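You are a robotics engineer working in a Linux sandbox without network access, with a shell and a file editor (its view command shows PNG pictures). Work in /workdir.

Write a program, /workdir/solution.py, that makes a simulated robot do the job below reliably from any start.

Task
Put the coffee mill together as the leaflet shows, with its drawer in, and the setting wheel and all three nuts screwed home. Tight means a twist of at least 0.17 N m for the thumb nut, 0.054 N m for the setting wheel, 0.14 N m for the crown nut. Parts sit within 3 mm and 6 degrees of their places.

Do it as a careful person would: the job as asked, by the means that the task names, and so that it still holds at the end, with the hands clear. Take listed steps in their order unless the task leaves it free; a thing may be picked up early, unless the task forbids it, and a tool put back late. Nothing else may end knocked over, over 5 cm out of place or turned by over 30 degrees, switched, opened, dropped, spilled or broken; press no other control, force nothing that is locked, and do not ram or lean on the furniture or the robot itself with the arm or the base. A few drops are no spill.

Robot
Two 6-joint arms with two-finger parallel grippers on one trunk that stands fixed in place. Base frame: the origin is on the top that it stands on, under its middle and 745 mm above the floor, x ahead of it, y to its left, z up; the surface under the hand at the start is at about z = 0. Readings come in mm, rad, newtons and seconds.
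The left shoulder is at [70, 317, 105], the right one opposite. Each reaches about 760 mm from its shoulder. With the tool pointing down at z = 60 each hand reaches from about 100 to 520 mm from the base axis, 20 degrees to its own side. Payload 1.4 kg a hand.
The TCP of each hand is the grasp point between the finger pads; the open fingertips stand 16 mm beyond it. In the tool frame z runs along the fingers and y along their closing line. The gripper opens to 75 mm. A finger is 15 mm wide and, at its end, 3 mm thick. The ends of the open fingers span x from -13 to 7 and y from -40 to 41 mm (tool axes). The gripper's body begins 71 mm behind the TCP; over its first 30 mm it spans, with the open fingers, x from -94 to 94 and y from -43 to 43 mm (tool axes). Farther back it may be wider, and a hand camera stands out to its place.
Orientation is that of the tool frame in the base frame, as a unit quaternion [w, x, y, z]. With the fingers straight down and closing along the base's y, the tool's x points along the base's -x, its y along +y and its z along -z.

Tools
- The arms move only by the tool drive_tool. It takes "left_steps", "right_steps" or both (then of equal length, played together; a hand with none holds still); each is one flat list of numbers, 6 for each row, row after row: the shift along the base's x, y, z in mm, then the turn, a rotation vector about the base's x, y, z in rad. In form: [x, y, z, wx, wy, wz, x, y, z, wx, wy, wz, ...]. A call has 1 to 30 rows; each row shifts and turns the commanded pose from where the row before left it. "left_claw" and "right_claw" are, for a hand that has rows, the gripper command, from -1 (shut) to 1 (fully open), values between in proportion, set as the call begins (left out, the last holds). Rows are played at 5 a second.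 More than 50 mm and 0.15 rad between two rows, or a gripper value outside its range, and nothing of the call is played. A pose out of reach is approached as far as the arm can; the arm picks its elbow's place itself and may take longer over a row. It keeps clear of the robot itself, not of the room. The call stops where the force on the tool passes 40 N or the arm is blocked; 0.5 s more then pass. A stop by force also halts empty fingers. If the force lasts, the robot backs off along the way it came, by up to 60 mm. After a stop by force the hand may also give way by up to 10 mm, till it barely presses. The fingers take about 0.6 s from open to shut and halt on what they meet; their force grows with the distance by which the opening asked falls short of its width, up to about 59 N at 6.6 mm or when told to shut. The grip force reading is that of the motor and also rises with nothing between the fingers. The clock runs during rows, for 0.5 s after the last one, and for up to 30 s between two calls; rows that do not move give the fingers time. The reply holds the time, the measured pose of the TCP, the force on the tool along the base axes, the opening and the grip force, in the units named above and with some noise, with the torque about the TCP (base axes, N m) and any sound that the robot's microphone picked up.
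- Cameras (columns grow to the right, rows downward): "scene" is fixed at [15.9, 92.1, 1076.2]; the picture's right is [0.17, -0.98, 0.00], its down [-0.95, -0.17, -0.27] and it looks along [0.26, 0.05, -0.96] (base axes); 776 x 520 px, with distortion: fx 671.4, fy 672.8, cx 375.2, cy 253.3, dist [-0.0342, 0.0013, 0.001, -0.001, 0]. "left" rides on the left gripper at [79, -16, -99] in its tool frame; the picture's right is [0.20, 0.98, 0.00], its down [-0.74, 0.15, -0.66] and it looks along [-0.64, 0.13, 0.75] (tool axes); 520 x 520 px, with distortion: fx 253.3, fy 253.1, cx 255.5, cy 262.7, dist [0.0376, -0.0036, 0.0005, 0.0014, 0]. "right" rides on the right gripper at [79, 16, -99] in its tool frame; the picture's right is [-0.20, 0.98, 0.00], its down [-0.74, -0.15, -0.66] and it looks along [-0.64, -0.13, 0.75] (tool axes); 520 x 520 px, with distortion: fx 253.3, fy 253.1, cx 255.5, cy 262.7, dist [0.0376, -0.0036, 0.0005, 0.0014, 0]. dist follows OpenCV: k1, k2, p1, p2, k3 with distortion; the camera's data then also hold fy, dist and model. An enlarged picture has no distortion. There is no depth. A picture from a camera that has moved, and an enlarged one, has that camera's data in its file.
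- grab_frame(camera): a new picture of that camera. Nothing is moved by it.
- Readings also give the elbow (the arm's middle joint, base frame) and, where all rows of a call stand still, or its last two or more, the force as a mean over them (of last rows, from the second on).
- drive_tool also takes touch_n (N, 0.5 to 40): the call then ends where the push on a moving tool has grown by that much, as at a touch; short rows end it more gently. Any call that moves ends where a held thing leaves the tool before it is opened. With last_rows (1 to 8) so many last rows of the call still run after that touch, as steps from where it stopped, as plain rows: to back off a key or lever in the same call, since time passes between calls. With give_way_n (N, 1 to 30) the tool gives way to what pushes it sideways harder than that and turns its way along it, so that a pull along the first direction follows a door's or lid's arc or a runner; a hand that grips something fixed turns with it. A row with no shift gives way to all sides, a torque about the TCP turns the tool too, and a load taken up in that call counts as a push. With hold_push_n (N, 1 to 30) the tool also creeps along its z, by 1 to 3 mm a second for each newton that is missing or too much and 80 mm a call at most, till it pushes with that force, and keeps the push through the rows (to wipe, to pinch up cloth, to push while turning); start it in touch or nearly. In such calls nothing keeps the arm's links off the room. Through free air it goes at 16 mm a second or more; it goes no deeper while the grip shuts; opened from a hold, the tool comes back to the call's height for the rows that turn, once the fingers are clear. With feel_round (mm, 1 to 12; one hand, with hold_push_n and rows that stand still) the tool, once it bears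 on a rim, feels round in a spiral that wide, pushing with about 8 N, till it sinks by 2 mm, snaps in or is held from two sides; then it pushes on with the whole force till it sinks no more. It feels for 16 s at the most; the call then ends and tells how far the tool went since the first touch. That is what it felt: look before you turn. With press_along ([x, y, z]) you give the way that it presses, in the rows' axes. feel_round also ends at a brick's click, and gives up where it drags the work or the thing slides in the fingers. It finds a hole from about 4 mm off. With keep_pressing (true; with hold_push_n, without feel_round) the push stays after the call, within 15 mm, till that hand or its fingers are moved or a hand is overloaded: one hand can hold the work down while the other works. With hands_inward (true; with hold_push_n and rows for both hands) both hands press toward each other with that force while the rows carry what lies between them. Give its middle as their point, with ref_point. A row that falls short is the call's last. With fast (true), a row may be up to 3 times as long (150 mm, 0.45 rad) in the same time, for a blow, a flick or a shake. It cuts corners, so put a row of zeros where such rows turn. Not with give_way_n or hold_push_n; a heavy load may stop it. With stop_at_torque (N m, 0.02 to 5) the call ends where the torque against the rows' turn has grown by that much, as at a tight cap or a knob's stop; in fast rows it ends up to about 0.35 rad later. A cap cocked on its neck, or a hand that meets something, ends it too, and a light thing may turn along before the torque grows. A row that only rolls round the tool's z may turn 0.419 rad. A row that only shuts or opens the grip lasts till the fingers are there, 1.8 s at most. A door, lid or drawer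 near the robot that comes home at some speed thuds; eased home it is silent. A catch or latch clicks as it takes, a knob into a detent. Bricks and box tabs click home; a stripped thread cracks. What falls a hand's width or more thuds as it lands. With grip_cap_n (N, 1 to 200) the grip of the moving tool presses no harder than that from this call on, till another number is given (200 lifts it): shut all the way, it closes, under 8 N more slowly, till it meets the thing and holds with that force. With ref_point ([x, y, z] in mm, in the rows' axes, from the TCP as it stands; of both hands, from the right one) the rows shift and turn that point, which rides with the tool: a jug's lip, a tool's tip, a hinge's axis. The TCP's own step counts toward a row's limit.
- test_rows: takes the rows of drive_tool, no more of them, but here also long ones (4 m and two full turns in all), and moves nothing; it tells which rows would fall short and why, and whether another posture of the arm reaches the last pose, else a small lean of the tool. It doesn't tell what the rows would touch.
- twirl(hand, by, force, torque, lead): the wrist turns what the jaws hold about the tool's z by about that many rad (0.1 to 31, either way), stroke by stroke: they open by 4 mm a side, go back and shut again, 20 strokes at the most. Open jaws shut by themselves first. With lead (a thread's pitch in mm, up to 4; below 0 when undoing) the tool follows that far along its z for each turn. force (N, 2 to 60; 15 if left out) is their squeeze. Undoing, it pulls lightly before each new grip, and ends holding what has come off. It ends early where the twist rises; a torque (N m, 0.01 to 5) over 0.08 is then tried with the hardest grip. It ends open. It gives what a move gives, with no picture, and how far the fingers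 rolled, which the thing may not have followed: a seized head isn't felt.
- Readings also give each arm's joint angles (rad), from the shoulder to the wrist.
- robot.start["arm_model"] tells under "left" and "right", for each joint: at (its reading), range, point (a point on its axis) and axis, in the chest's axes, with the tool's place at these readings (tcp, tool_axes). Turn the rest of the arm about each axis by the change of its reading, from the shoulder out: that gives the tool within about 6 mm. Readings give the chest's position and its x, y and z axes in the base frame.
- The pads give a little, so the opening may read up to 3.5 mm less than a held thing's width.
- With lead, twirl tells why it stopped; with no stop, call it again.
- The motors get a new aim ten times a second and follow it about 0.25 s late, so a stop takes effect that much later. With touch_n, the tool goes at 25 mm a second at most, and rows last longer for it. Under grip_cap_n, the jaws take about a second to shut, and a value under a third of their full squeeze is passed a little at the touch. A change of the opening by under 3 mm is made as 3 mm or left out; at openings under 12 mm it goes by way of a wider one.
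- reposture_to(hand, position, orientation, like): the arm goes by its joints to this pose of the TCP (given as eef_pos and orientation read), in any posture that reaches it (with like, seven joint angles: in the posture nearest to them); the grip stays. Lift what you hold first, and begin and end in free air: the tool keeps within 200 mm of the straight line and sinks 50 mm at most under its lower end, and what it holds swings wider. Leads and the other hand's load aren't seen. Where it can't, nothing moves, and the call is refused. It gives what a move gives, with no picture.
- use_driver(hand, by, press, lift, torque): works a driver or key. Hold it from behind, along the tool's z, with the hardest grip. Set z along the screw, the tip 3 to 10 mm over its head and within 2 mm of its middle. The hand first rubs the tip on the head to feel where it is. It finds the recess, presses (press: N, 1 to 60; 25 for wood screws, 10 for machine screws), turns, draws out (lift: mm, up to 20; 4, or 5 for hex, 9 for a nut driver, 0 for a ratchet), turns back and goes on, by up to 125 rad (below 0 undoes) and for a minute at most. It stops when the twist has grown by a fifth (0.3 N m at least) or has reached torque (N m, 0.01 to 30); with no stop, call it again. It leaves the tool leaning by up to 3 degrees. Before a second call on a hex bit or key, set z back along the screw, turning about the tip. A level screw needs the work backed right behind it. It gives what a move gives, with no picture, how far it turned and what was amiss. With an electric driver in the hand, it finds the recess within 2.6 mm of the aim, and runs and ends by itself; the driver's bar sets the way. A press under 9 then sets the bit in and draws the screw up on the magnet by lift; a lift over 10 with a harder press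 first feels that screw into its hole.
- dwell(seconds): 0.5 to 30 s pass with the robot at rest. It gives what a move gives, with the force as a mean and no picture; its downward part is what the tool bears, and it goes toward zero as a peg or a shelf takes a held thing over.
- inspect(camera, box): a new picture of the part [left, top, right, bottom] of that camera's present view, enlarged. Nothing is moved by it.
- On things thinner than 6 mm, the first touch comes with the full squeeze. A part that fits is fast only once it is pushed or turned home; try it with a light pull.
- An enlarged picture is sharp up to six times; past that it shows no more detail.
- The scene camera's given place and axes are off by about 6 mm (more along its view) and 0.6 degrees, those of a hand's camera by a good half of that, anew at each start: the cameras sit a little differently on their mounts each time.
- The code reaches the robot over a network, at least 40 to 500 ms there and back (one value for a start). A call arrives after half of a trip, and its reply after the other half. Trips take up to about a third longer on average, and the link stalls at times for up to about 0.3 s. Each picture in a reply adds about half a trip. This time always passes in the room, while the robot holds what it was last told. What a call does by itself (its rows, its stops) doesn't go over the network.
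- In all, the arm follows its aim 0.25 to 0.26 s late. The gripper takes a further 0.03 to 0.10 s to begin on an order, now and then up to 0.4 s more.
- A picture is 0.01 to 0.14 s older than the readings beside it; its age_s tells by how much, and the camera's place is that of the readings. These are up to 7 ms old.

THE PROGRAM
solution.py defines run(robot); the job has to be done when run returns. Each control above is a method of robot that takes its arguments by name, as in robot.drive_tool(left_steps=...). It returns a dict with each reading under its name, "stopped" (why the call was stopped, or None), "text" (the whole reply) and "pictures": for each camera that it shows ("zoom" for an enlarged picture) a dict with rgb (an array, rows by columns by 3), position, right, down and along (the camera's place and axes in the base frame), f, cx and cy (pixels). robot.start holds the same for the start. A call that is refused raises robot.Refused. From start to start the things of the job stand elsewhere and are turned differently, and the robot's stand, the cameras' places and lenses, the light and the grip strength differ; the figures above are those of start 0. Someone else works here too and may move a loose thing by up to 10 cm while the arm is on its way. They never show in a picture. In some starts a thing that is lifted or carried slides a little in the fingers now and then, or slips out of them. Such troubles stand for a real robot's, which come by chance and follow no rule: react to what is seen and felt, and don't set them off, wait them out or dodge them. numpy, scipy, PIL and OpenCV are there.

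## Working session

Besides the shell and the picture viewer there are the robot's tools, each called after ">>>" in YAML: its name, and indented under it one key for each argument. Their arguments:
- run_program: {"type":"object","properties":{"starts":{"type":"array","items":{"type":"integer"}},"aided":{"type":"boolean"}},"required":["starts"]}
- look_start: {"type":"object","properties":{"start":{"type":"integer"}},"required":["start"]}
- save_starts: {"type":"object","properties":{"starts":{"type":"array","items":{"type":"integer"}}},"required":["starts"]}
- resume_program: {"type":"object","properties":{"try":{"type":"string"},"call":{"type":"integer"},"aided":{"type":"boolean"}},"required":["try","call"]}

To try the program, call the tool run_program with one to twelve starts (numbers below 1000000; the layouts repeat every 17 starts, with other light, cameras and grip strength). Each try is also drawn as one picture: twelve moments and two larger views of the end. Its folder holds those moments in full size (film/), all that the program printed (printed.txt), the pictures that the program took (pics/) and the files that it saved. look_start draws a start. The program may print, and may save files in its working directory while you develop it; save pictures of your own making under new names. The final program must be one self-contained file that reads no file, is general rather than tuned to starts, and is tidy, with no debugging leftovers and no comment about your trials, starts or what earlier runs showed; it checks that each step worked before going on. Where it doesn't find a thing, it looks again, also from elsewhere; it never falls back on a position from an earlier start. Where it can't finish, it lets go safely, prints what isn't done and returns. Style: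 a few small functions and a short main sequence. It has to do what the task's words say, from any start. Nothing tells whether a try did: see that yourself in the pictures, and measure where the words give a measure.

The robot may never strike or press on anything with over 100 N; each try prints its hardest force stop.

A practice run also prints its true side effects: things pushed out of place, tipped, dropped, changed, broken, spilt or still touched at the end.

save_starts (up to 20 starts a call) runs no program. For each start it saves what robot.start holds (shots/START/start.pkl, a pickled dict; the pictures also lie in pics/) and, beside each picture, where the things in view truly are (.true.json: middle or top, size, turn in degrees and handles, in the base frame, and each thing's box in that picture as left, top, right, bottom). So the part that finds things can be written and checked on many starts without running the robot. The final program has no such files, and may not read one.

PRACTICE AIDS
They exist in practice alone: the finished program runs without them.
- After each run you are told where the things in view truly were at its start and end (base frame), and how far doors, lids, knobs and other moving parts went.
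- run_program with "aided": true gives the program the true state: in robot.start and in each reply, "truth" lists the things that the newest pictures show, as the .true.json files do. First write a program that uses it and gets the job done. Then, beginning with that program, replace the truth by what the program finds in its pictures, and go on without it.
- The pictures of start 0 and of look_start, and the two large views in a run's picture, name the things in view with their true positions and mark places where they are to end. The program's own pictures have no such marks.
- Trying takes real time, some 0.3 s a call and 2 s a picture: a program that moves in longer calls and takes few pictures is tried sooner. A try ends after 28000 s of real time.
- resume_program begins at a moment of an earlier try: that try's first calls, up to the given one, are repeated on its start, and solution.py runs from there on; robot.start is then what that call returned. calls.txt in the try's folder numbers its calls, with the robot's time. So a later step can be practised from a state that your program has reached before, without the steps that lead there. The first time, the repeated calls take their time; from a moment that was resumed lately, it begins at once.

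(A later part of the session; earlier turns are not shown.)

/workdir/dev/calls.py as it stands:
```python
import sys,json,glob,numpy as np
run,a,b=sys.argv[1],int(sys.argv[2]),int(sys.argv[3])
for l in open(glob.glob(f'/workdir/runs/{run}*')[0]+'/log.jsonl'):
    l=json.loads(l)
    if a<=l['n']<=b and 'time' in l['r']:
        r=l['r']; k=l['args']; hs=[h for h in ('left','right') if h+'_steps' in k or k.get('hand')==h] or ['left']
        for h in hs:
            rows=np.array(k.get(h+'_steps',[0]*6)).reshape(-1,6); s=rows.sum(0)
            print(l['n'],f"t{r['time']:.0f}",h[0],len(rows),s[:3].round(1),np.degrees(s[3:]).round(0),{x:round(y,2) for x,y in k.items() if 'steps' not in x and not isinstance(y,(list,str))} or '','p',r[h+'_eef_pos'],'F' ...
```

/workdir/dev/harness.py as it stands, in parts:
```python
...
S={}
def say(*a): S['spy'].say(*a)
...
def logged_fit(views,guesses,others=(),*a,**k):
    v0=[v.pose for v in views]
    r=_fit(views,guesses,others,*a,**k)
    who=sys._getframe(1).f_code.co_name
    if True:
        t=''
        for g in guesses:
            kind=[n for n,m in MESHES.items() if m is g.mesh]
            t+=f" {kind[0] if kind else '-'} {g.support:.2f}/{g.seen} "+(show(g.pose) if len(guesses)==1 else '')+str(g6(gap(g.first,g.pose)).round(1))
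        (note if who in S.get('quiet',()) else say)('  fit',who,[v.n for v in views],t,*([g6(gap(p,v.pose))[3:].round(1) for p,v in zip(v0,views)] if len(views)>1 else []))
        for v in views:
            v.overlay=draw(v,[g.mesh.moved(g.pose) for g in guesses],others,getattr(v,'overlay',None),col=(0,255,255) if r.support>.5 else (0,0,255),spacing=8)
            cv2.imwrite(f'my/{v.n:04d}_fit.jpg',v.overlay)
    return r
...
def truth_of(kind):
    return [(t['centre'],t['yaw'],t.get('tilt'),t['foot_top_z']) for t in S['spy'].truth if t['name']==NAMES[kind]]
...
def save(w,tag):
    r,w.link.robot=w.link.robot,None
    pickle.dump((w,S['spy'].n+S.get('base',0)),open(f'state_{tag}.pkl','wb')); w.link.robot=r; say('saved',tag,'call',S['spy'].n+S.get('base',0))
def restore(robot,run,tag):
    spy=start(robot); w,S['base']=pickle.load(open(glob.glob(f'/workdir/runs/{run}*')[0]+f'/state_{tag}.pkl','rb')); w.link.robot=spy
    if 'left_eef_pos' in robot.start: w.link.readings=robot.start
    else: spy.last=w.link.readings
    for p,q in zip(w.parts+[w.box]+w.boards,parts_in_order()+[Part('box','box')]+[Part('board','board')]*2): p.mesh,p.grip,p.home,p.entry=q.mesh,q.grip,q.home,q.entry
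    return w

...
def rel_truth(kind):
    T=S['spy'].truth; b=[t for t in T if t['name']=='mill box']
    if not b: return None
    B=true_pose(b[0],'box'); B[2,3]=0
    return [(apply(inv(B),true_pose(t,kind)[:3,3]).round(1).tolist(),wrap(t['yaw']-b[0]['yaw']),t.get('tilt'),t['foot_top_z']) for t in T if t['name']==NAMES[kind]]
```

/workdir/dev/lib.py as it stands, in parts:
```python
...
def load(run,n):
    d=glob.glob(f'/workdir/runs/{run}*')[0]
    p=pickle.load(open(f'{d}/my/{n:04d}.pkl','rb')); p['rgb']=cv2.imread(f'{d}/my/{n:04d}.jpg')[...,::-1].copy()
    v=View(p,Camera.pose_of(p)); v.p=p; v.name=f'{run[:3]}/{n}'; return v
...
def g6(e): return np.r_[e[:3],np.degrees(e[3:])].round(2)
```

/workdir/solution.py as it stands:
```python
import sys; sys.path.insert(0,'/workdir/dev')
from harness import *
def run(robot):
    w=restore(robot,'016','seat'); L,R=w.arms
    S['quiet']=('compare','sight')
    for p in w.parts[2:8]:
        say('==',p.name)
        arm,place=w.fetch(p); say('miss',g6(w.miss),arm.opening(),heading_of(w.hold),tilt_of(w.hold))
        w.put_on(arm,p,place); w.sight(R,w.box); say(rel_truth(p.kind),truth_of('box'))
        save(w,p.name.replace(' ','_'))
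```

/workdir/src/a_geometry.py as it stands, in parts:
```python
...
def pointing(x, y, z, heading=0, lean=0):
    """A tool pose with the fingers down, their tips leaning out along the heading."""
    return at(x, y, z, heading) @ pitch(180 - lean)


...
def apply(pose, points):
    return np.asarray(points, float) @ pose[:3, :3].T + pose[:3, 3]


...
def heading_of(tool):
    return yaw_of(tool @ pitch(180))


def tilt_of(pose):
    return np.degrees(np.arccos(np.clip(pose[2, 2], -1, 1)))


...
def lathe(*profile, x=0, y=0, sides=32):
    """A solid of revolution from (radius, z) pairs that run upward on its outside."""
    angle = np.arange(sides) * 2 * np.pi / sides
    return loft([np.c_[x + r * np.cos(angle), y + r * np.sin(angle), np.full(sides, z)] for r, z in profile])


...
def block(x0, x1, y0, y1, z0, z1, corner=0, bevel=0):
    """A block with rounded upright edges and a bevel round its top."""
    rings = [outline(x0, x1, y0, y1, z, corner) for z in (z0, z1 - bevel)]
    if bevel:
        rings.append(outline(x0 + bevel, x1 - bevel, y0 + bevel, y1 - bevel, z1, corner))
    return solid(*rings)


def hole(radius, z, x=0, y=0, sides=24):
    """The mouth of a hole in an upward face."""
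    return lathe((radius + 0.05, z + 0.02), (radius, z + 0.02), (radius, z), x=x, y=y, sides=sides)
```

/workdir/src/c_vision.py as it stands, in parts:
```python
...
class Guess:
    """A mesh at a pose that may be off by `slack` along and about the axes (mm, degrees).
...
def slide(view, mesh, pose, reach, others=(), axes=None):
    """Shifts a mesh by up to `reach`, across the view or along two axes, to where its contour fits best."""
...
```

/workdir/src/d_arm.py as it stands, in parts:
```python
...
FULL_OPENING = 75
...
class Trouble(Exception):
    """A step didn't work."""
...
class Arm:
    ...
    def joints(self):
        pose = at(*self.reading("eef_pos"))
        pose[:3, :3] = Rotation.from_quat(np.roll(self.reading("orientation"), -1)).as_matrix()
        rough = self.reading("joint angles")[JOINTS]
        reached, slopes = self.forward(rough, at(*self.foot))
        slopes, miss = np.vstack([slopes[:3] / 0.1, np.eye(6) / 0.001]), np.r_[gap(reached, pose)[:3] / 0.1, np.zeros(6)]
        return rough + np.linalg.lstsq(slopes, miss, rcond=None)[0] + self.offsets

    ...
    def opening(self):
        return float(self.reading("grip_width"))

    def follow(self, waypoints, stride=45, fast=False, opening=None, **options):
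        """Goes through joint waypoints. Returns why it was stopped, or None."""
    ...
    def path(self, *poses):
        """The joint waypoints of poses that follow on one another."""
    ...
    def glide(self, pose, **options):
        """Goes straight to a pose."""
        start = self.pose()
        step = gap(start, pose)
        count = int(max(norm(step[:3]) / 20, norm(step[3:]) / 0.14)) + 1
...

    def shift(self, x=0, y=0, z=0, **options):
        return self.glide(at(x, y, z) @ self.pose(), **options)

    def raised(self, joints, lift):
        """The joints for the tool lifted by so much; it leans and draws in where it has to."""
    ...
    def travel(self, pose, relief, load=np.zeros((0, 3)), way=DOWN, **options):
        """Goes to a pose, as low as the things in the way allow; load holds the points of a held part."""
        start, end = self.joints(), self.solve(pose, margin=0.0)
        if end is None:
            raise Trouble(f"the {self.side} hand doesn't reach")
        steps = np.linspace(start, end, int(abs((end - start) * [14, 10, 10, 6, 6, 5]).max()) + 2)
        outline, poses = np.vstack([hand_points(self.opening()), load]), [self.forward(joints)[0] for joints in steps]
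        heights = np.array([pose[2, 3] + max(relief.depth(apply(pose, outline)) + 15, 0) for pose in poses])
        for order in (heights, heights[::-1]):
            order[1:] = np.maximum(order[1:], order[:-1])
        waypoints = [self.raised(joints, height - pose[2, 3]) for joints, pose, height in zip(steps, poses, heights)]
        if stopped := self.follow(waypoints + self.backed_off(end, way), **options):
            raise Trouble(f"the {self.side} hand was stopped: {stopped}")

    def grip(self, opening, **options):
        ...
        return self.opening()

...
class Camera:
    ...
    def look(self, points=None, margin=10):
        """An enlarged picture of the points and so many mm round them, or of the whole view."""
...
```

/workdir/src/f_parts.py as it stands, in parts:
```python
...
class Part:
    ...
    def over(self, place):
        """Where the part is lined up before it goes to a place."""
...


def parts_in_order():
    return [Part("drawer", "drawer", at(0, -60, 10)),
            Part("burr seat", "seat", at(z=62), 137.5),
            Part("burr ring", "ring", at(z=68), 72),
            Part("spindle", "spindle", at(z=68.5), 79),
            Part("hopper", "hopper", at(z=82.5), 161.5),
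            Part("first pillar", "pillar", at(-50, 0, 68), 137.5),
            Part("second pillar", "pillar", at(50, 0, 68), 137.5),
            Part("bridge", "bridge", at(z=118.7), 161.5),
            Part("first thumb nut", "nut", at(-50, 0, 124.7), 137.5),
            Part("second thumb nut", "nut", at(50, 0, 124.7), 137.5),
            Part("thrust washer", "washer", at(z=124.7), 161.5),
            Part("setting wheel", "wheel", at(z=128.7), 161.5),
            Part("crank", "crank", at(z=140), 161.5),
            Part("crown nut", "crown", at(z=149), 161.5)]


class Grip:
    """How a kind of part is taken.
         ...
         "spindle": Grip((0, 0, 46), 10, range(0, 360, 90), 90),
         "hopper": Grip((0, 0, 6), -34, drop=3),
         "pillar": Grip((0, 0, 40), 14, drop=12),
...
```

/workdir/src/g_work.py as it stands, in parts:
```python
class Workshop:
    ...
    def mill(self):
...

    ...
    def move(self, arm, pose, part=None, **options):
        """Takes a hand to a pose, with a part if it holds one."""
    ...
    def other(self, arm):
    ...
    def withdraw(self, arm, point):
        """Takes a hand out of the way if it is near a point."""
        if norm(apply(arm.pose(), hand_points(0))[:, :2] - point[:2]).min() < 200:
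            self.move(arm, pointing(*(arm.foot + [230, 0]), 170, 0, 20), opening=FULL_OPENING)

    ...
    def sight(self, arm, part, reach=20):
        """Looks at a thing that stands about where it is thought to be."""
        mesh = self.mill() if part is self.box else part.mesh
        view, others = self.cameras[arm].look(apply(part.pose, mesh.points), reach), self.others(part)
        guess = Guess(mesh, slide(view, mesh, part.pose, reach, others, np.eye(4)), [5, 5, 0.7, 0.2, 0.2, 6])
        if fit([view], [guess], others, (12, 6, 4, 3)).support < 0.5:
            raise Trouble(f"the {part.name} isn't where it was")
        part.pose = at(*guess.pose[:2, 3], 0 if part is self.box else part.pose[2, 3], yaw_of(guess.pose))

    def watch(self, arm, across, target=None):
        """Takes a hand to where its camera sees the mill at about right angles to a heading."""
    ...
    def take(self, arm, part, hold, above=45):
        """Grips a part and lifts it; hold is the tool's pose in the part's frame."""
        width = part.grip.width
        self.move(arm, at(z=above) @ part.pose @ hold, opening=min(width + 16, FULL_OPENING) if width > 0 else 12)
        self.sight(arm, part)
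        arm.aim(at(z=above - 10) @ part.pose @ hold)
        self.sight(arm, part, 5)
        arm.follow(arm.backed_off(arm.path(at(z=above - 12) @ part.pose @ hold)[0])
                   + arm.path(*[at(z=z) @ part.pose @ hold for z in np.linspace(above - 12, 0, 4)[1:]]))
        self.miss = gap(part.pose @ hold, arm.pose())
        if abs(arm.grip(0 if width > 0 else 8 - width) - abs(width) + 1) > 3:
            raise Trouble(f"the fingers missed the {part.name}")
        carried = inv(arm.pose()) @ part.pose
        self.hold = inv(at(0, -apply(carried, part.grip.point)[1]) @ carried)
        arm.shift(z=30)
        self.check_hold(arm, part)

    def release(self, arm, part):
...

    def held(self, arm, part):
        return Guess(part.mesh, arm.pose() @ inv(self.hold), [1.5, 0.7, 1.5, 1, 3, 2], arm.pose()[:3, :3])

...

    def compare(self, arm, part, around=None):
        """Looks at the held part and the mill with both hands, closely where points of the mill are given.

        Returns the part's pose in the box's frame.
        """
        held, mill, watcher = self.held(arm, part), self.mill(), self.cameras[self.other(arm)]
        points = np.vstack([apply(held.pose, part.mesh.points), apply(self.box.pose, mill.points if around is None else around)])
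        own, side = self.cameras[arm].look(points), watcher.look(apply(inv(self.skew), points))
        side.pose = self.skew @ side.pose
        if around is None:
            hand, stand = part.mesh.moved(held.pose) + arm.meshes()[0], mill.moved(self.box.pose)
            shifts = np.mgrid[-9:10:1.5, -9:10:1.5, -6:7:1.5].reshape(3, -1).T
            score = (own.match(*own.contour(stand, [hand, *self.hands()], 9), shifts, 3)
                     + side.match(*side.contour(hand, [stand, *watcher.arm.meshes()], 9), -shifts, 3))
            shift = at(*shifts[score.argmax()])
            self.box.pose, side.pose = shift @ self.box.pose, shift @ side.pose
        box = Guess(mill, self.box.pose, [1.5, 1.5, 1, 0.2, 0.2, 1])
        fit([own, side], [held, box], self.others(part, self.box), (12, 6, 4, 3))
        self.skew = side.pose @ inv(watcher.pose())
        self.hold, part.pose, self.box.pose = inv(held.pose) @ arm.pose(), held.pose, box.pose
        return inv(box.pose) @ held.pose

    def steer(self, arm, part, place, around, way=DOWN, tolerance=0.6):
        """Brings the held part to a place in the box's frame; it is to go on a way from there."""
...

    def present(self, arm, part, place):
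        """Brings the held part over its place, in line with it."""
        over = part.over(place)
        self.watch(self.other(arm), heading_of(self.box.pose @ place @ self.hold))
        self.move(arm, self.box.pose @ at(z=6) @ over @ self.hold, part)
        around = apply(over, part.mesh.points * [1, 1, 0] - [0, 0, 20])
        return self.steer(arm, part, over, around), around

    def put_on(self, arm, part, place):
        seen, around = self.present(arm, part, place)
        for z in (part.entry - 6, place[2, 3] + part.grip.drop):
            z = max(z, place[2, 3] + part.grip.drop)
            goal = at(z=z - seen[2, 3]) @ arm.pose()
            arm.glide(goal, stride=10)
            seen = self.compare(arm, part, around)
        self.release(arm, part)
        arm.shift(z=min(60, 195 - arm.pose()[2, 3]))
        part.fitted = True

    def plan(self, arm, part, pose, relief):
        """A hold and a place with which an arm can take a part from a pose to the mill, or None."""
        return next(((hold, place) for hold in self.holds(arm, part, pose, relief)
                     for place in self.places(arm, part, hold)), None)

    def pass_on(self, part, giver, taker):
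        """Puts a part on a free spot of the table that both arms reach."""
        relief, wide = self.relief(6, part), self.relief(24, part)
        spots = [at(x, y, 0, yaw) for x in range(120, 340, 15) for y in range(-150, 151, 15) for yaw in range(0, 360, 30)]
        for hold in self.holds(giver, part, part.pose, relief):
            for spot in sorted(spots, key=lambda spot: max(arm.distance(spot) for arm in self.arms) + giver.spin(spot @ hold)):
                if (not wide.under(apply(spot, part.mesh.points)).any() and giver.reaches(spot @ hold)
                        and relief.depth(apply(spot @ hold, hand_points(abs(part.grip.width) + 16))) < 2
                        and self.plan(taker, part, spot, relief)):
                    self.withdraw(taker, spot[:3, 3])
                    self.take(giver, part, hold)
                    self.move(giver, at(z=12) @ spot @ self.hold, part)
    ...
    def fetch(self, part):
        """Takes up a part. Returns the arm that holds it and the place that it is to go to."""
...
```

View /workdir/v/a.png

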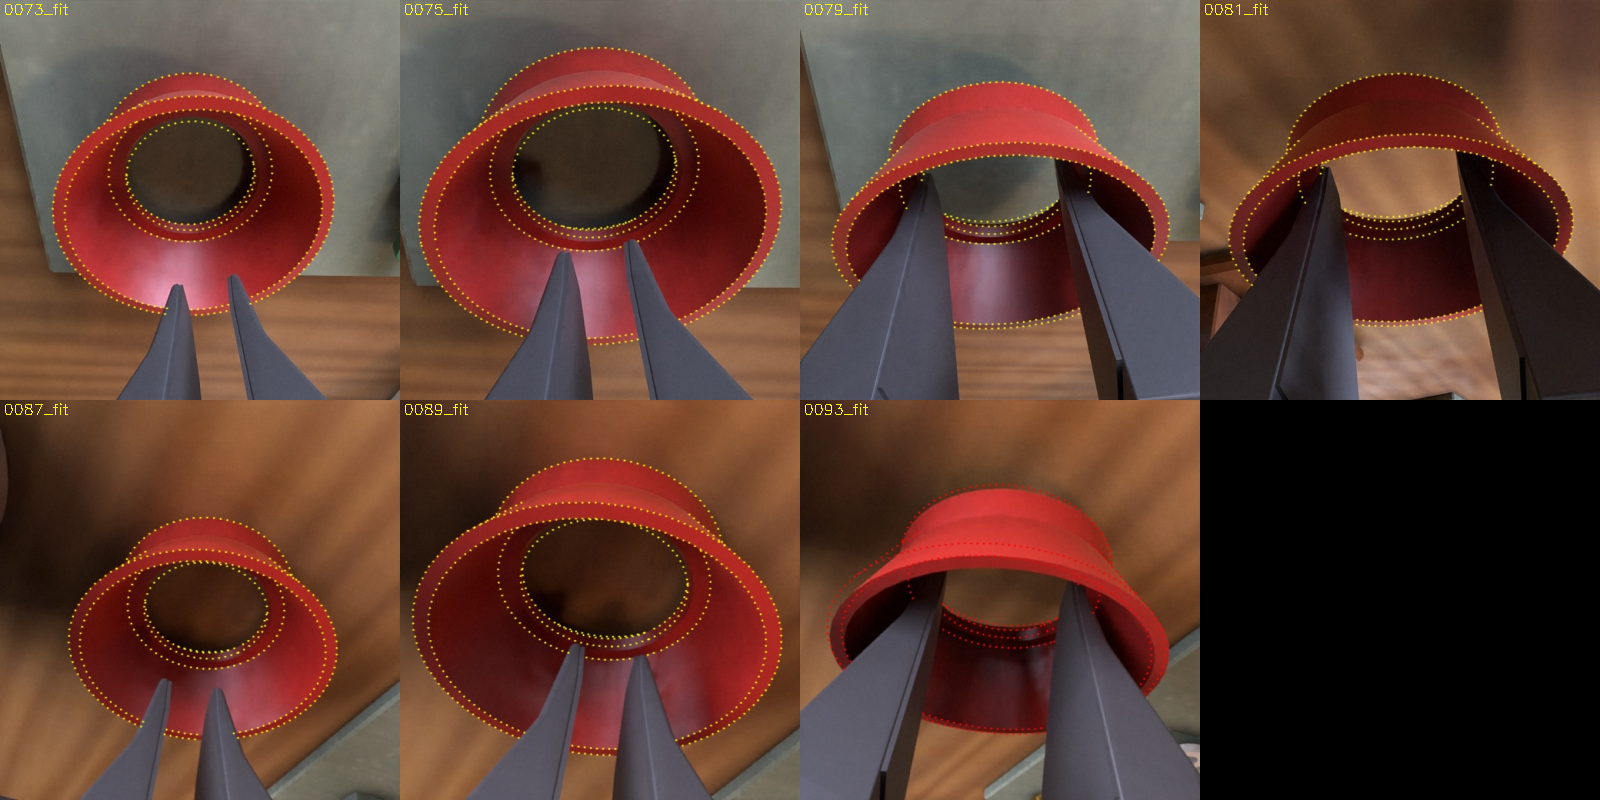

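```bash
cd /workdir && cat dev/cal1.py | head -30; cat > dev/t.py <<'E'
from lib import *
w,_=pickle.load(open('/workdir/runs/012_start9/state_cal.pkl','rb')); c=w.calibration
for s,m in zip(c.sightings,c.misses):
    cam,j,rel,lm,F=s
    print(cam.name,np.degrees(j).round(),lm.name if lm else None,rel[:3,3].round(),round(m,1),np.sqrt(np.diag(np.linalg.inv(F)))[:3].round(2))
for a in w.arms: print(np.degrees(a.offsets).round(2),g6(gap(at(*a.foot),a.base)),g6(gap(np.eye(4),w.cameras[a].mount)))
E
OPENBLAS_NUM_THREADS=1 python3 dev/t.py; cat runs/012_start9/solution.py | head -20
```

```text
from harness import *
import re
fit=lib._fit if hasattr(lib,'_fit') else __import__('harness')._fit
out={}
for st in (2,13,5):
    run=f'011_start{st}'; T,start=pickle.load(open(f'../runs/{run}/start.pkl','rb'))
    class R: pass
    R.start=start; w=Workshop(R); from_truth(w,T)
    LAY={0:[('drawer',-62,-102,8,0),('seat',72,-58,16,90),('ring',4,75,8,0),('spindle',80,80,22,0),('pillar',-98,80,8,0),('pillar',-52,80,8,0)],
         1:[('hopper',65,80,8,0),('bridge',-25,50,16,90),('washer',-25,-85,16,0),('crank',-88,-31.5,16,90),('nut',35,-100,8,0),('nut',90,-100,8,0),('wheel',30,-35,8,0),('crown',90,-35,8,0)]}
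    D=[]
    for l in open(f'../runs/{run}/out.txt'):
        m=re.match(r'\[(\d+) t=\d+\] ([VF]) (\w+) ?(\d?)',l)
        if not m: continue
        n,kind,side,k=int(m[1]),m[2],m[3],m[4]; v=load(run,n); w.link.readings=v.p['read']; i=side=='right'; a=w.arms[i]
        q=a.joints(); tool=a.pose()
        if kind=='F':
            mesh=fingers(a.opening()); r=fit([v],mesh,slide(v,mesh,tool,7),[5,5,5,1,1,1],[PALM.moved(tool)],(16,8,4,3)); lm=None
        else:
            if k=='1': mesh,pose,lm=w.box.mesh,w.box.pose,0
            else:
                mesh=MESHES['board']; pose=w.boards[i].pose; lm=1+i
                for nm,x,y,z,yaw in LAY[i]:
                    if nm!='drawer': mesh=mesh+MESHES[nm].moved(at(x,y,z,yaw))
            o=w.hands(); r=fit([v],mesh,slide(v,mesh,pose,40,o),[15,15,15,5,5,5],o,(18,10,5,3,3))
        D.append((n,int(i),lm,q,v.pose,r))
    print(st,np.sort([d[-1].support for d in D])[:20])
    out[st]=(start,[w.box.pose]+[b.pose for b in w.boards],D)
pickle.dump(out,open('cal1.pkl','wb'))
left [-28.  -8.  97.  78.  90.  -0.] None [ -5.  -3. 134.] 8.1 [0.13 0.09 0.22]
left [-28.  -8.  97.  78.  90.  -0.] board [ -16. -106.  311.] 1.2 [0.2  0.22 0.6 ]
left [-18.   3.  93.  80. 100.  66.] None [ -5.  -3. 131.] 3.6 [0.04 0.14 0.19]
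left [-18.   3.  93.  80. 100.  66.] board [-14. -84. 287.] 1.6 [0.61 0.17 0.46]
left [-50.   1.  94.  82.  68. -74.] board [ -10. -102.  299.] 1.5 [0.31 0.17 0.69]
left [ 20. -19. 105.  82.  90.   6.] box [ -10. -108.  309.] 2.0 [0.18 0.14 0.27]
left [ 30.  -7.  99.  84. 108.  77.] box [  -4. -136.  258.] 3.0 [0.15 0.14 0.28]
left [  7.  -6.  99.  84.  76. -63.] box [  -5. -113.  274.] 2.9 [0.13 0.17 0.3 ]
left [ 18. -46. 120.  72.  89.   6.] box [  -1. -168.  288.] 3.7 [0.22 0.14 0.25]
right [34. -2. 93. 78. 90. -0.] None [  4.  -6. 132.] 4.9 [0.12 0.08 0.21]
right [34. -2. 93. 78. 90. -0.] board [  21. -104.  308.] 0.9 [0.13 0.2  1.08]
right [ 23.   8.  88.  80.  76. -63.] None [  4.  -6. 130.] 4.2 [0.04 0.13 0.18]
right [ 23.   8.  88.  80.  76. -63.] board [  9. -90. 283.] 1.5 [0.56 0.17 0.34]
right [ 54.   3.  92.  79. 110.  76.] board [  11. -106.  293.] 1.6 [0.27 0.2  0.5 ]
right [64. 23. 62. 83. 87.  2.] box [ 32. -30. 401.] 1.4 [0.21 0.31 0.3 ]
right [ 55.  15.  75.  83.  68. -67.] box [-160.  -59.  361.] 1.4 [0.15 0.34 0.26]
right [ 68.  20.  70.  84. 101.  65.] box [185. -93. 307.] 1.6 [0.28 0.25 0.3 ]
right [62. -1. 92. 54. 85.  1.] box [  11. -147.  384.] 2.0 [0.18 0.34 0.27]
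[-0.38  0.62 -0.99 -0.43  0.92 -5.26] [ 0.01 -5.62 -2.82 -0.21 -0.92  0.  ] [ 5.2  -0.7  -4.78  0.09 -0.35  0.41]
[-0.35  1.06  0.1  -0.08  2.   -1.61] [-0.01  5.62  1.08 -0.03 -1.09 -0.  ] [-5.05  1.93 -2.44  0.15  0.69 -0.29]
import sys; sys.path.insert(0,'/workdir/dev')
from harness import *
def run(robot):
    spy=start(robot); w=Workshop(spy); L,R=w.arms
    for a in w.arms: w.park(a)
    spy.grab_frame(camera='scene'); from_truth(w,spy.truth); old=[b.pose.copy() for b in w.boards]
    w.calibrate()
    for p in w.parts:
        i=p.kind not in ('drawer','seat','ring','spindle','pillar'); p.pose=w.boards[i].pose@inv(old[i])@p.pose
    for a,c in w.cameras.items(): say(a.side,np.degrees(a.offsets),g6(gap(at(*a.foot),a.base)),g6(gap(np.eye(4),c.mount)))
    say(w.calibration.misses,[show(l.pose) for l in w.calibration.landmarks])
    save(w,'cal')
    w.move_box(L,at(235,105,0,180),100); say('miss',g6(w.miss),show(w.box.pose),truth_of('box'))
    save(w,'box')
    d=w.parts[0]; hold=grasp('drawer',90,25)
    w.take(L,d,hold,45); say('miss',g6(w.miss),L.opening())
    L.shift(z=50); w.check_hold(L,d); say(show(d.pose))
    place=at(0,-108,2.5)@d.home
    L.travel(at(z=25)@w.box.pose@place@w.hold,130); w.compare(L,d)
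    L.aim(w.box.pose@place@w.hold); w.steer(L,d,place,.8); say('miss',g6(w.miss))
```

```bash
cd /workdir && python3 - <<'E'
s=open('src/b_models.py').read()
s=s.replace('"seat": block(-60.8, 60.8, -30.8, 30.8, 0, 6, 5.5) + lathe((31, 5), (31, 6), (31, 8.7), (26.6, 8.7), (26.6, 6), (0, 6))\n    + hole(3.75, 6, -50) + hole(3.75, 6, 50) + hole(4.5, 6) + hole(4.5, 6, 0, -12.5) + hole(4.5, 6, 0, 12.5),',
'"seat": block(-60.8, 60.8, -30.8, 30.8, 0, 5, 5.5) + lathe((31, 4), (31, 5), (31, 8), (26.6, 8), (26.6, 5), (0, 5))\n    + hole(3.75, 5, -50) + hole(3.75, 5, 50) + hole(4.5, 5) + hole(4.5, 5, 0, -12.5) + hole(4.5, 5, 0, 12.5),')
open('src/b_models.py','w').write(s)
s=open('src/f_parts.py').read()
s=s.replace('at(z=68), 72','at(z=67), 71').replace('at(z=82.5), 161.5','at(z=81), 161.5').replace('0, 68), 137.5','0, 67), 137.5').replace('118.7','117.7').replace('124.7','123.7').replace('128.7','127.7')
open('src/f_parts.py','w').write(s)
s=open('src/d_arm.py').read()
s=s.replace('outline)) + 15, 0)','outline)) + 25, 0)')
open('src/d_arm.py','w').write(s)
s=open('src/g_work.py').read()
s=s.replace('''            self.move(arm, pointing(*(arm.foot + [230, 0]), 170, 0, 20), opening=FULL_OPENING)''','''            self.move(arm, at(*arm.foot, 0, np.sign(arm.foot[1]) * 25) @ pointing(220, 0, 170, 0, 20), opening=FULL_OPENING)''')
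s=s.replace('[5, 5, 0.7, 0.2, 0.2, 6]','[5, 5, 1.5, 0.2, 0.2, 6]').replace("0 if part is self.box else part.pose[2, 3], yaw_of","guess.pose[2, 3], yaw_of")
i=s.index('    def held('); j=s.index('    def compare(')
s=s[:i]+'''    def held(self, arm, part, pose=None):
        pose = arm.pose() @ inv(self.hold) if pose is None else pose
        return Guess(part.mesh, pose, [1.5, 0.7, 1.5, 1, 3, 2], arm.pose()[:3, :3])

    def check_hold(self, arm, part):
        pose, others = arm.pose() @ inv(self.hold), self.others(part)
        view = self.cameras[arm].look(apply(pose, part.mesh.points), 10)
        guess = max((fit([view], [self.held(arm, part, start)], others, (14, 7, 4, 3))
                     for start in (pose, slide(view, part.mesh, pose, 8, others))), key=lambda guess: guess.support)
        self.hold, part.pose = inv(guess.pose) @ arm.pose(), guess.pose
        return guess

'''+s[j:]
s=s.replace('''        self.watch(self.other(arm), heading_of(self.box.pose @ place @ self.hold))
        self.move(arm, self.box.pose @ at(z=6) @ over @ self.hold, part)
''','''        self.move(arm, self.box.pose @ at(z=max(150 - over[2, 3], 10)) @ over @ self.hold, part)
        self.watch(self.other(arm), heading_of(arm.pose()))
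        if over[2, 3] < 135:
            self.move(arm, self.box.pose @ at(z=6) @ over @ self.hold, part)
''')
s=s.replace('''        self.release(arm, part)
        arm.shift(z=min(60, 195 - arm.pose()[2, 3]))
        part.fitted = True
''','''        self.release(arm, part)
        part.fitted = True
        arm.follow([arm.raised(arm.joints(), lift) for lift in (20, 45)])
''')
s=s.replace('''    def plan(''','''    def swing(self, arm, centre, hold, angles, lead=0.0):
        """The joint waypoints that turn a held part about the upright through its centre."""
        return arm.path(*[at(*centre) @ at(z=lead * angle / 360, yaw=angle) @ hold for angle in angles])

    def plan(''')
open('src/g_work.py','w').write(s)
E
cat > solution.py <<'E'
import sys; sys.path.insert(0,'/workdir/dev')
from harness import *
def run(robot):
    w=restore(robot,'018','spindle'); L,R=w.arms
    S['quiet']=('compare','sight')
    for p in w.parts[4:8]:
        say('==',p.name)
        arm,place=w.fetch(p); say('miss',g6(w.miss),arm.opening(),heading_of(w.hold),tilt_of(w.hold))
        w.put_on(arm,p,place); w.sight(R,w.box); say(rel_truth(p.kind),truth_of('box'))
        save(w,p.name.replace(' ','_'))
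    p=w.parts[8]; arm,place=w.fetch(p); save(w,'nutheld')
E
```

```text
(no output)
```

>>> resume_program:
  try: "018_start9"
  call: 189
  aided: true

```text
start 9: the program crashed; ended at 319 s after 7 calls; force stops 0; side effects: cm hopper is still touched; picture: runs/019_start9/film.png
truly, at the start (base frame, mm): mill box middle [298.0, 214.0, 69.0], turned -80.0 degrees; grounds drawer middle [275.0, 508.0, 29.0], turned -87.0 degrees; burr seat middle [288.0, 375.0, 21.0], turned 3.0 degrees; burr ring middle [417.0, 449.0, 18.0], turned -87.0 degrees; burr spindle middle [426.0, 374.0, 64.0], turned -87.0 degrees; bean hopper middle [424.0, -169.0, 24.0], turned -89.0 degrees; brass pillar middle [417.0, 551.0, 33.0], turned -87.0 degrees; brass pillar middle [419.0, 506.0, 33.0], turned -87.0 degrees; bearing bridge middle [392.0, -79.0, 19.0], turned 1.0 degrees; thrust washer middle [257.0, -81.0, 18.0], turned -89.0 degrees; mill crank middle [330.0, -17.0, 34.0], turned 1.0 degrees; thumb nut middle [243.0, -142.0, 14.0], turned -89.0 degrees; thumb nut middle [244.0, -197.0, 14.0], turned -89.0 degrees; setting wheel middle [308.0, -136.0, 13.0], turned -89.0 degrees; crown nut middle [309.0, -196.0, 17.0], turned -89.0 degrees; crank board middle [343.0, -105.0, 8.0], turned -89.0 degrees
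truly, at the end (base frame, mm): mill box middle [292.0, 104.0, 69.0], turned -99.0 degrees; grounds drawer middle [277.0, 107.0, 31.0], turned -100.0 degrees; burr seat middle [300.0, 103.0, 67.0], turned -100.0 degrees; burr ring middle [300.0, 103.0, 77.0], turned 171.0 degrees; burr spindle middle [300.0, 103.0, 111.0], turned -101.0 degrees; bean hopper middle [429.0, -167.0, 24.0], turned -90.0 degrees; brass pillar middle [417.0, 551.0, 33.0], turned -87.0 degrees; brass pillar middle [419.0, 506.0, 33.0], turned -87.0 degrees; bearing bridge middle [392.0, -79.0, 19.0], turned 1.0 degrees; thrust washer middle [257.0, -82.0, 18.0], turned -89.0 degrees; mill crank middle [330.0, -17.0, 34.0], turned 1.0 degrees; thumb nut middle [243.0, -142.0, 14.0], turned -89.0 degrees; thumb nut middle [244.0, -197.0, 14.0], turned -89.0 degrees; setting wheel middle [308.0, -136.0, 13.0], turned -89.0 degrees; crown nut middle [309.0, -196.0, 17.0], turned -89.0 degrees; crank board middle [343.0, -105.0, 8.0], turned -89.0 degrees
Traceback (most recent call last):
  File "solution.py", line 8, in run
    arm,place=w.fetch(p); say('miss',g6(w.miss),arm.opening(),heading_of(w.hold),tilt_of(w.hold))
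              ~~~~~~~^^^
  File "/workdir/src/g_work.py", line 242, in fetch
    self.pass_on(part, other, arm)
    ~~~~~~~~~~~~^^^^^^^^^^^^^^^^^^
  File "/workdir/src/g_work.py", line 228, in pass_on
    self.take(giver, part, hold)
    ~~~~~~~~~^^^^^^^^^^^^^^^^^^^
  File "/workdir/src/g_work.py", line 131, in take
    raise Trouble(f"the fingers missed the {part.name}")
lib.Trouble: the fingers missed the hopper
```

```bash
cd /workdir && cat runs/019_start9/out.txt | cut -c1-190
```

```text
[0 t=296] == hopper
```

```bash
cd /workdir && cat runs/019_start9/fits.txt | cut -c1-190; python3 dev/calls.py 019 1 9 | cut -c1-190; grep -o '"text": "[^"]*"' runs/019_start9/log.jsonl | tail -1 | cut -c1-900
```

```text
[3]   fit sight [3]  hopper 0.78/620 (425.7,-172.0,7.6 yaw -89.7 tilt 0.1)[ 0.6  0.1 -0.4  0.  -0.1 -0.2]
[5]   fit sight [5]  hopper 0.76/776 (425.5,-172.2,7.5 yaw -89.5 tilt 0.2)[ 0.2  0.1 -0.2 -0.  -0.2  0.2]
1 t302 l 20 [-36.8 281.7 -22.2] [ 1. -1. 38.] {'left_claw': 1.0} p [261.1, 389.6, 170.2] F [2.0, 0.8, 2.2] T [0.05, 0.06, 0.03] w 75.0 0.1 
2 t307 r 18 [ 166.4 -109.  -121.6] [-24.  22. -57.] {'right_claw': -0.68} p [424.3, -167.0, 78.0] F [0.8, 0.8, 1.4] T [-0.05, 0.04, -0.05] w 12.5 0.1 
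4 t310 r 3 [ -1.6  -2.  -17.3] [ 0.  1. -0.]  p [421.8, -169.5, 56.7] F [-2.3, -0.5, -1.4] T [0.0, -0.01, -0.06] w 12.5 0.0 
6 t312 r 6 [  0.8   0.5 -31.2] [ 0. -0.  0.]  p [423.7, -167.9, 28.6] F [-0.6, 0.7, 1.5] T [-0.05, 0.01, -0.03] w 12.5 0.1 
7 t318 r 1 [0. 0. 0.] [0. 0. 0.] {'right_claw': 0.12} p [425.0, -167.9, 29.7] F [-0.1, 0.3, 1.9] T [-0.1, -0.06, -0.03] w 36.3 0.0 
"text": "time: 318.4\nleft_eef_pos: [260.1, 389.7, 169.5]\nleft_orientation: [0.155, -0.253, 0.955, 0.025]\nleft_force: [0.1, -0.6, -0.3]\nleft_mean force: [0.88, -0.12, 0.45]\nleft_wrist_torque: [0.02, 0.04, 0.02]\nleft_grip_width: 75.0\nleft_grip_force: 0.0\nleft_joint angles: [-0.443, -0.307, 0.0, 1.899, 1.234, 1.562, 0.077]\nleft_elbow: [5.9, 274.1, 357.1]\nright_eef_pos: [425.0, -167.9, 29.7]\nright_orientation: [0.131, -0.122, 0.983, 0.041]\nright_force: [-0.1, 0.3, 1.9]\nright_mean force: [-0.34, 0.35, 1.54]\nright_wrist_torque: [-0.1, -0.06, -0.03]\nright_grip_width: 36.3\nright_grip_force: 0.0\nright_joint angles: [0.326, 0.408, 0.0, 1.703, 0.756, 1.543, 0.082]\nright_elbow: [178.0, -259.9, 347.0]\nright joints allow a turn about the tool's z of: [1.92, -2.094]\nchest position: [-0.1, 0.0, 105.0]\nchest axes: [[1.0, 0.0, 0.0], [0.0, 1.0, 0.0], [0.0, 0.0, 1.0]]"
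```

```bash
cd /workdir && python3 - <<'E'
s=open('src/f_parts.py').read()
s=s.replace('Grip((0, 0, 6), -34, drop=3)','Grip((0, 0, 6), -36, drop=3)')
open('src/f_parts.py','w').write(s)
s=open('src/g_work.py').read()
s=s.replace('''        self.miss = gap(part.pose @ hold, arm.pose())
        if abs''','''        if gap(part.pose @ hold, arm.pose())[2] > 1:
            arm.glide(part.pose @ hold)
        self.miss = gap(part.pose @ hold, arm.pose())
        if abs''')
open('src/g_work.py','w').write(s)
E
```

```text
(no output)
```

>>> resume_program:
  try: "018_start9"
  call: 189
  aided: true

```text
start 9: the program ran to its end; ended at 560 s after 162 calls; force stops 0; side effects: cm nut0 is still touched; picture: runs/020_start9/film.png
truly, at the start (base frame, mm): mill box middle [298.0, 214.0, 69.0], turned -80.0 degrees; grounds drawer middle [275.0, 508.0, 29.0], turned -87.0 degrees; burr seat middle [288.0, 375.0, 21.0], turned 3.0 degrees; burr ring middle [417.0, 449.0, 18.0], turned -87.0 degrees; burr spindle middle [426.0, 374.0, 64.0], turned -87.0 degrees; bean hopper middle [424.0, -169.0, 24.0], turned -89.0 degrees; brass pillar middle [417.0, 551.0, 33.0], turned -87.0 degrees; brass pillar middle [419.0, 506.0, 33.0], turned -87.0 degrees; bearing bridge middle [392.0, -79.0, 19.0], turned 1.0 degrees; thrust washer middle [257.0, -81.0, 18.0], turned -89.0 degrees; mill crank middle [330.0, -17.0, 34.0], turned 1.0 degrees; thumb nut middle [243.0, -142.0, 14.0], turned -89.0 degrees; thumb nut middle [244.0, -197.0, 14.0], turned -89.0 degrees; setting wheel middle [308.0, -136.0, 13.0], turned -89.0 degrees; crown nut middle [309.0, -196.0, 17.0], turned -89.0 degrees; crank board middle [343.0, -105.0, 8.0], turned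 -89.0 degrees
truly, at the end (base frame, mm): mill box middle [292.0, 104.0, 69.0], turned -99.0 degrees; grounds drawer middle [277.0, 107.0, 31.0], turned -100.0 degrees; burr seat middle [300.0, 102.0, 67.0], turned -100.0 degrees; burr ring middle [300.0, 101.0, 77.0], turned 170.0 degrees; burr spindle middle [300.0, 102.0, 111.0], turned -102.0 degrees; bean hopper middle [301.0, 107.0, 100.0], turned 4.0 degrees; brass pillar middle [308.0, 153.0, 135.0], turned -137.0 degrees; brass pillar middle [292.0, 53.0, 92.0], turned -157.0 degrees; bearing bridge middle [300.0, 100.0, 149.0], turned -98.0 degrees; thrust washer middle [257.0, -82.0, 18.0], turned -89.0 degrees; mill crank middle [330.0, -18.0, 34.0], turned 1.0 degrees; thumb nut middle [244.0, -142.0, 42.0], turned -89.0 degrees; thumb nut middle [244.0, -197.0, 14.0], turned -89.0 degrees; setting wheel middle [308.0, -136.0, 13.0], turned -89.0 degrees; crown nut middle [309.0, -196.0, 17.0], turned -89.0 degrees; crank board middle [343.0, -105.0, 8.0], turned -89.0 degrees
```

```bash
cd /workdir && cat runs/020_start9/out.txt | cut -c1-190
```

```text
[0 t=296] == hopper
[9 t=320]   fit <genexpr> [9]  hopper 0.83/534 (421.2,-173.0,24.6 yaw -88.9 tilt 2.4)[ 1.4 -0.2  0.4  0.1  0.2  0.6]
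[9 t=320]   fit <genexpr> [9]  hopper 0.83/534 (421.2,-173.0,24.6 yaw -88.9 tilt 2.4)[ 0.7 -0.  -0.6  0.1  0.2  0.6]
[11 t=325]   fit <genexpr> [11]  hopper 0.80/542 (124.3,0.4,23.6 yaw -29.7 tilt 2.1)[ 0.   0.1 -0.1  0.1 -0.1  0.3]
[11 t=325]   fit <genexpr> [11]  hopper 0.80/542 (124.3,0.4,23.6 yaw -29.7 tilt 2.1)[-0.1  0.2  0.1  0.1 -0.1  0.3]
[25 t=360]   fit <genexpr> [25]  hopper 0.80/529 (126.8,-8.2,21.0 yaw -29.1 tilt 1.3)[ 0.7 -1.8 -1.  -0.4  0.3  0.9]
[25 t=360]   fit <genexpr> [25]  hopper 0.80/529 (126.8,-8.2,21.0 yaw -29.1 tilt 1.3)[ 0.3 -1.6 -1.6 -0.4  0.3  0.9]
[25 t=360] miss [ 0.62 -0.3   0.    0.08 -0.   -0.12] 34.2 -45.98783899781743 165.33624574419474
[30 t=371]     seen (2.18,-3.09,178.6) yaw 104.9 tilt 0.1
[33 t=375]     seen (-0.33,0.98,165.2) yaw 105.1 tilt 0.1
[36 t=378]     seen (0.31,0.35,165.1) yaw 105.3 tilt 0.3
[39 t=380]     seen (-0.77,-0.76,154.7) yaw 105.6 tilt 0.3
[42 t=384]     seen (-2.81,-0.54,87.6) yaw 105.7 tilt 0.8
[45 t=389] [([-4.4, -0.1, 84.0], 104.0, 8, [77.0, 122.0])] [([292.0, 104.0, 69.0], -99.0, 0, [0.0, 138.0])]
[45 t=389] saved hopper call 234
[45 t=389] == first pillar
[53 t=403]   fit <genexpr> [53]  pillar 0.97/168 (419.1,558.7,34.4 yaw -83.4 tilt 0.3)[ 0.   0.5  0.   0.  -0.5  0.4]
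[53 t=403]   fit <genexpr> [53]  pillar 0.97/168 (419.1,558.7,34.4 yaw -83.4 tilt 0.3)[ 0.3  0.2 -0.   0.  -0.5  0.4]
[53 t=403] miss [-0.65  1.67 -0.4   0.14 -0.05  0.37] 12.2 119.93386892109113 165.34230339067608
[58 t=412]     seen (-52.79,1.20,156.8) yaw -45.3 tilt 0.7
[61 t=416]     seen (-49.95,-0.76,141.6) yaw -45.9 tilt 0.4
[64 t=419]     seen (-49.93,0.72,142.6) yaw -46.3 tilt 0.1
[67 t=422]     seen (-49.56,0.09,142.6) yaw -46.7 tilt 0.2
[70 t=424]     seen (-49.74,-0.55,131.3) yaw -47.1 tilt 0.3
[73 t=428]     seen (-49.18,0.05,107.0) yaw -47.5 tilt 3.3
[76 t=432] [([-50.9, -0.4, 109.7], -38.0, 2, [109.0, 160.0]), ([-416.8, 53.1, 7.6], 12.0, 0, [8.0, 59.0])] [([292.0, 104.0, 69.0], -99.0, 0, [0.0, 138.0])]
[76 t=432] saved first_pillar call 265
[76 t=432] == second pillar
[85 t=446]   fit <genexpr> [85]  pillar 0.96/174 (419.3,510.2,26.4 yaw -83.9 tilt 1.2)[ 0.2  0.5 -0.2 -0.3 -0.2  0.6]
[85 t=446]   fit <genexpr> [85]  pillar 0.96/174 (419.3,510.2,26.4 yaw -83.8 tilt 1.2)[ 0.5  0.2 -0.3 -0.3 -0.2  0.6]
[85 t=446] miss [ 0.15  0.4   0.08  0.22 -0.24 -0.06] 12.2 119.0722665637292 164.64575848135053
[90 t=456]     seen (47.15,0.61,159.3) yaw -59.8 tilt 0.5
[93 t=459]     seen (49.69,0.24,141.2) yaw -59.8 tilt 0.2
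[96 t=462]     seen (49.40,0.58,131.7) yaw -60.0 tilt 0.3
[99 t=465]     seen (49.27,-0.68,79.6) yaw -60.9 tilt 0.9
[102 t=469] [([-50.9, -0.4, 109.7], -38.0, 2, [109.0, 160.0]), ([50.4, -0.5, 66.7], -58.0, 0, [67.0, 118.0])] [([292.0, 104.0, 69.0], -99.0, 0, [0.0, 138.0])]
[102 t=469] saved second_pillar call 291
[102 t=469] == bridge
[112 t=489]   fit <genexpr> [112]  bridge 0.83/261 (400.9,-78.0,49.9 yaw 0.8 tilt 0.1)[ 0.2  0.4  1.1  0.  -0.   0.1]
[112 t=489]   fit <genexpr> [112]  bridge 0.82/260 (400.9,-78.0,49.9 yaw 0.8 tilt 0.1)[-0.1 -0.2  0.4  0.  -0.   0.1]
[112 t=489] miss [-1.06  0.17  3.85 -0.21 -0.23 -0.12] 19.0 -0.0880064410768784 159.6677900146868
[117 t=502]     seen (-4.80,3.75,174.4) yaw 0.1 tilt 0.6
[120 t=506]     seen (-0.68,-1.00,166.0) yaw 0.2 tilt 0.4
[123 t=509]     seen (0.78,1.52,165.4) yaw -0.3 tilt 0.3
[126 t=512]     seen (1.65,-0.72,164.5) yaw -0.3 tilt 0.1
[129 t=515]     seen (0.52,-0.49,164.3) yaw -0.4 tilt 0.2
[132 t=518]     seen (-1.27,0.06,164.3) yaw 0.2 tilt 0.4
[135 t=521]     seen (-0.72,0.15,165.4) yaw -0.0 tilt 0.1
[138 t=524]     seen (0.81,-0.37,163.9) yaw -0.1 tilt 0.2
[141 t=527]     seen (-0.37,-0.63,165.9) yaw 0.1 tilt 0.3
[144 t=530]     seen (1.46,0.84,165.9) yaw 0.1 tilt 0.1
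[147 t=533]     seen (0.59,-0.31,158.8) yaw 0.2 tilt 0.6
[150 t=536]     seen (3.94,0.62,145.5) yaw 0.4 tilt 4.2
[153 t=540] [([2.7, 0.0, 146.0], 1.0, 17, [127.0, 170.0])] [([292.0, 104.0, 69.0], -99.0, 0, [0.0, 138.0])]
[153 t=540] saved bridge call 342
[162 t=559]   fit <genexpr> [162]  nut 0.91/209 (250.6,-142.7,40.5 yaw -89.5 tilt 0.6)[ 0.7 -0.6 -0.4 -0.8  0.  -0.1]
[162 t=559]   fit <genexpr> [162]  nut 0.91/209 (250.6,-142.7,40.5 yaw -89.5 tilt 0.6)[ 0.1 -0.7 -0.5 -0.8 -0.  -0.1]
[162 t=559] saved nutheld call 351
```

```bash
cd /workdir && python3 - <<'E'
s=open('src/f_parts.py').read()
s=s.replace('at(z=81), 161.5','at(z=81), 88')
open('src/f_parts.py','w').write(s)
s=open('src/g_work.py').read()
i=s.index('    def present('); j=s.index('    def swing(')
s=s[:i]+'''    def present(self, arm, part, place):
        """Brings the held part over its place, in line with it."""
        over = part.over(place)
        above = self.mill().points[:, 2].max() + 14 - over[2, 3]
        self.move(arm, self.box.pose @ at(z=above) @ over @ self.hold, part)
        self.watch(self.other(arm), heading_of(arm.pose()))
        if above > 20:
            self.compare(arm, part)
            arm.glide(self.box.pose @ at(z=above - 8) @ over @ self.hold)
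            arm.glide(self.box.pose @ at(z=6) @ over @ self.hold)
        around = apply(over, part.mesh.points * [1, 1, 0] - [0, 0, 20])
        return self.steer(arm, part, over, around), around

    def lower(self, arm, part, place, seen, around):
        """Lowers the held part to its place, and feels for the way where it catches."""
        end, catches = place[2, 3] + part.grip.drop, 0
        while (left := seen[2, 3] - end) > 1.5:
            step = min(left, 10 if seen[2, 3] > part.entry - 26 else 30)
            before, sideways = seen[2, 3], 0.5 * self.box.pose[:2, :2] @ (place - seen)[:2, 3]
            arm.shift(*sideways, -step, stride=10)
            seen = self.compare(arm, part, around)
            if (lag := step - before + seen[2, 3]) > 0.5 * step and seen[2, 3] - end > 2.5:
                if (catches := catches + 1) > 3:
                    raise Trouble(f"the {part.name} doesn't go down")
                arm.shift(z=lag)
                arm.follow([arm.joints()], hold_push_n=5, feel_round=3, press_along=[0, 0, -1])
                seen = self.compare(arm, part, around)

    def put_on(self, arm, part, place):
        self.lower(arm, part, place, *self.present(arm, part, place))
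        self.release(arm, part)
        part.fitted = True
        arm.follow([arm.raised(arm.joints(), lift) for lift in (20, 45)])

'''+s[j:]
open('src/g_work.py','w').write(s)
s=open('dev/harness.py').read()
s=s.replace("who=sys._getframe(1).f_code.co_name","who=sys._getframe(1).f_code.co_name; who=sys._getframe(2).f_code.co_name if who[0]=='<' else who")
open('dev/harness.py','w').write(s)
E
sed -i "s/S\['quiet'\]=('compare','sight')/S['quiet']=('compare','sight','check_hold')/" solution.py
```

```text
(no output)
```

>>> resume_program:
  try: "018_start9"
  call: 189
  aided: true

```text
start 9: the program crashed; ended at 530 s after 150 calls; force stops 1, the hardest at 40 N; side effects: cm ring is still touched; cm hopper is still touched; picture: runs/021_start9/film.png
truly, at the start (base frame, mm): mill box middle [298.0, 214.0, 69.0], turned -80.0 degrees; grounds drawer middle [275.0, 508.0, 29.0], turned -87.0 degrees; burr seat middle [288.0, 375.0, 21.0], turned 3.0 degrees; burr ring middle [417.0, 449.0, 18.0], turned -87.0 degrees; burr spindle middle [426.0, 374.0, 64.0], turned -87.0 degrees; bean hopper middle [424.0, -169.0, 24.0], turned -89.0 degrees; brass pillar middle [417.0, 551.0, 33.0], turned -87.0 degrees; brass pillar middle [419.0, 506.0, 33.0], turned -87.0 degrees; bearing bridge middle [392.0, -79.0, 19.0], turned 1.0 degrees; thrust washer middle [257.0, -81.0, 18.0], turned -89.0 degrees; mill crank middle [330.0, -17.0, 34.0], turned 1.0 degrees; thumb nut middle [243.0, -142.0, 14.0], turned -89.0 degrees; thumb nut middle [244.0, -197.0, 14.0], turned -89.0 degrees; setting wheel middle [308.0, -136.0, 13.0], turned -89.0 degrees; crown nut middle [309.0, -196.0, 17.0], turned -89.0 degrees; crank board middle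 [343.0, -105.0, 8.0], turned -89.0 degrees
truly, at the end (base frame, mm): mill box middle [294.0, 102.0, 69.0], turned -99.0 degrees; grounds drawer middle [279.0, 105.0, 31.0], turned -100.0 degrees; burr seat middle [303.0, 101.0, 67.0], turned -99.0 degrees; burr ring middle [303.0, 101.0, 77.0], turned 174.0 degrees; burr spindle middle [303.0, 101.0, 111.0], turned -101.0 degrees; bean hopper middle [300.0, 105.0, 102.0], turned 4.0 degrees; brass pillar middle [417.0, 551.0, 33.0], turned -87.0 degrees; brass pillar middle [419.0, 506.0, 33.0], turned -87.0 degrees; bearing bridge middle [392.0, -79.0, 19.0], turned 1.0 degrees; thrust washer middle [257.0, -81.0, 18.0], turned -89.0 degrees; mill crank middle [330.0, -17.0, 34.0], turned 1.0 degrees; setting wheel middle [308.0, -136.0, 13.0], turned -89.0 degrees; crown nut middle [309.0, -196.0, 17.0], turned -89.0 degrees; crank board middle [343.0, -105.0, 8.0], turned -89.0 degrees; leaflet middle [604.0, 189.0, 133.0], turned -90.0 degrees; burr board middle [342.0, 450.0, 11.0], turned -87.0 degrees
Traceback (most recent call last):
  File "solution.py", line 9, in run
    w.put_on(arm,p,place); w.sight(R,w.box); say(rel_truth(p.kind),truth_of('box'))
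    ~~~~~~~~^^^^^^^^^^^^^
  File "/workdir/src/g_work.py", line 219, in put_on
    self.lower(arm, part, place, *self.present(arm, part, place))
    ~~~~~~~~~~^^^^^^^^^^^^^^^^^^^^^^^^^^^^^^^^^^^^^^^^^^^^^^^^^^^
  File "/workdir/src/g_work.py", line 213, in lower
    raise Trouble(f"the {part.name} doesn't go down")
lib.Trouble: the hopper doesn't go down
```

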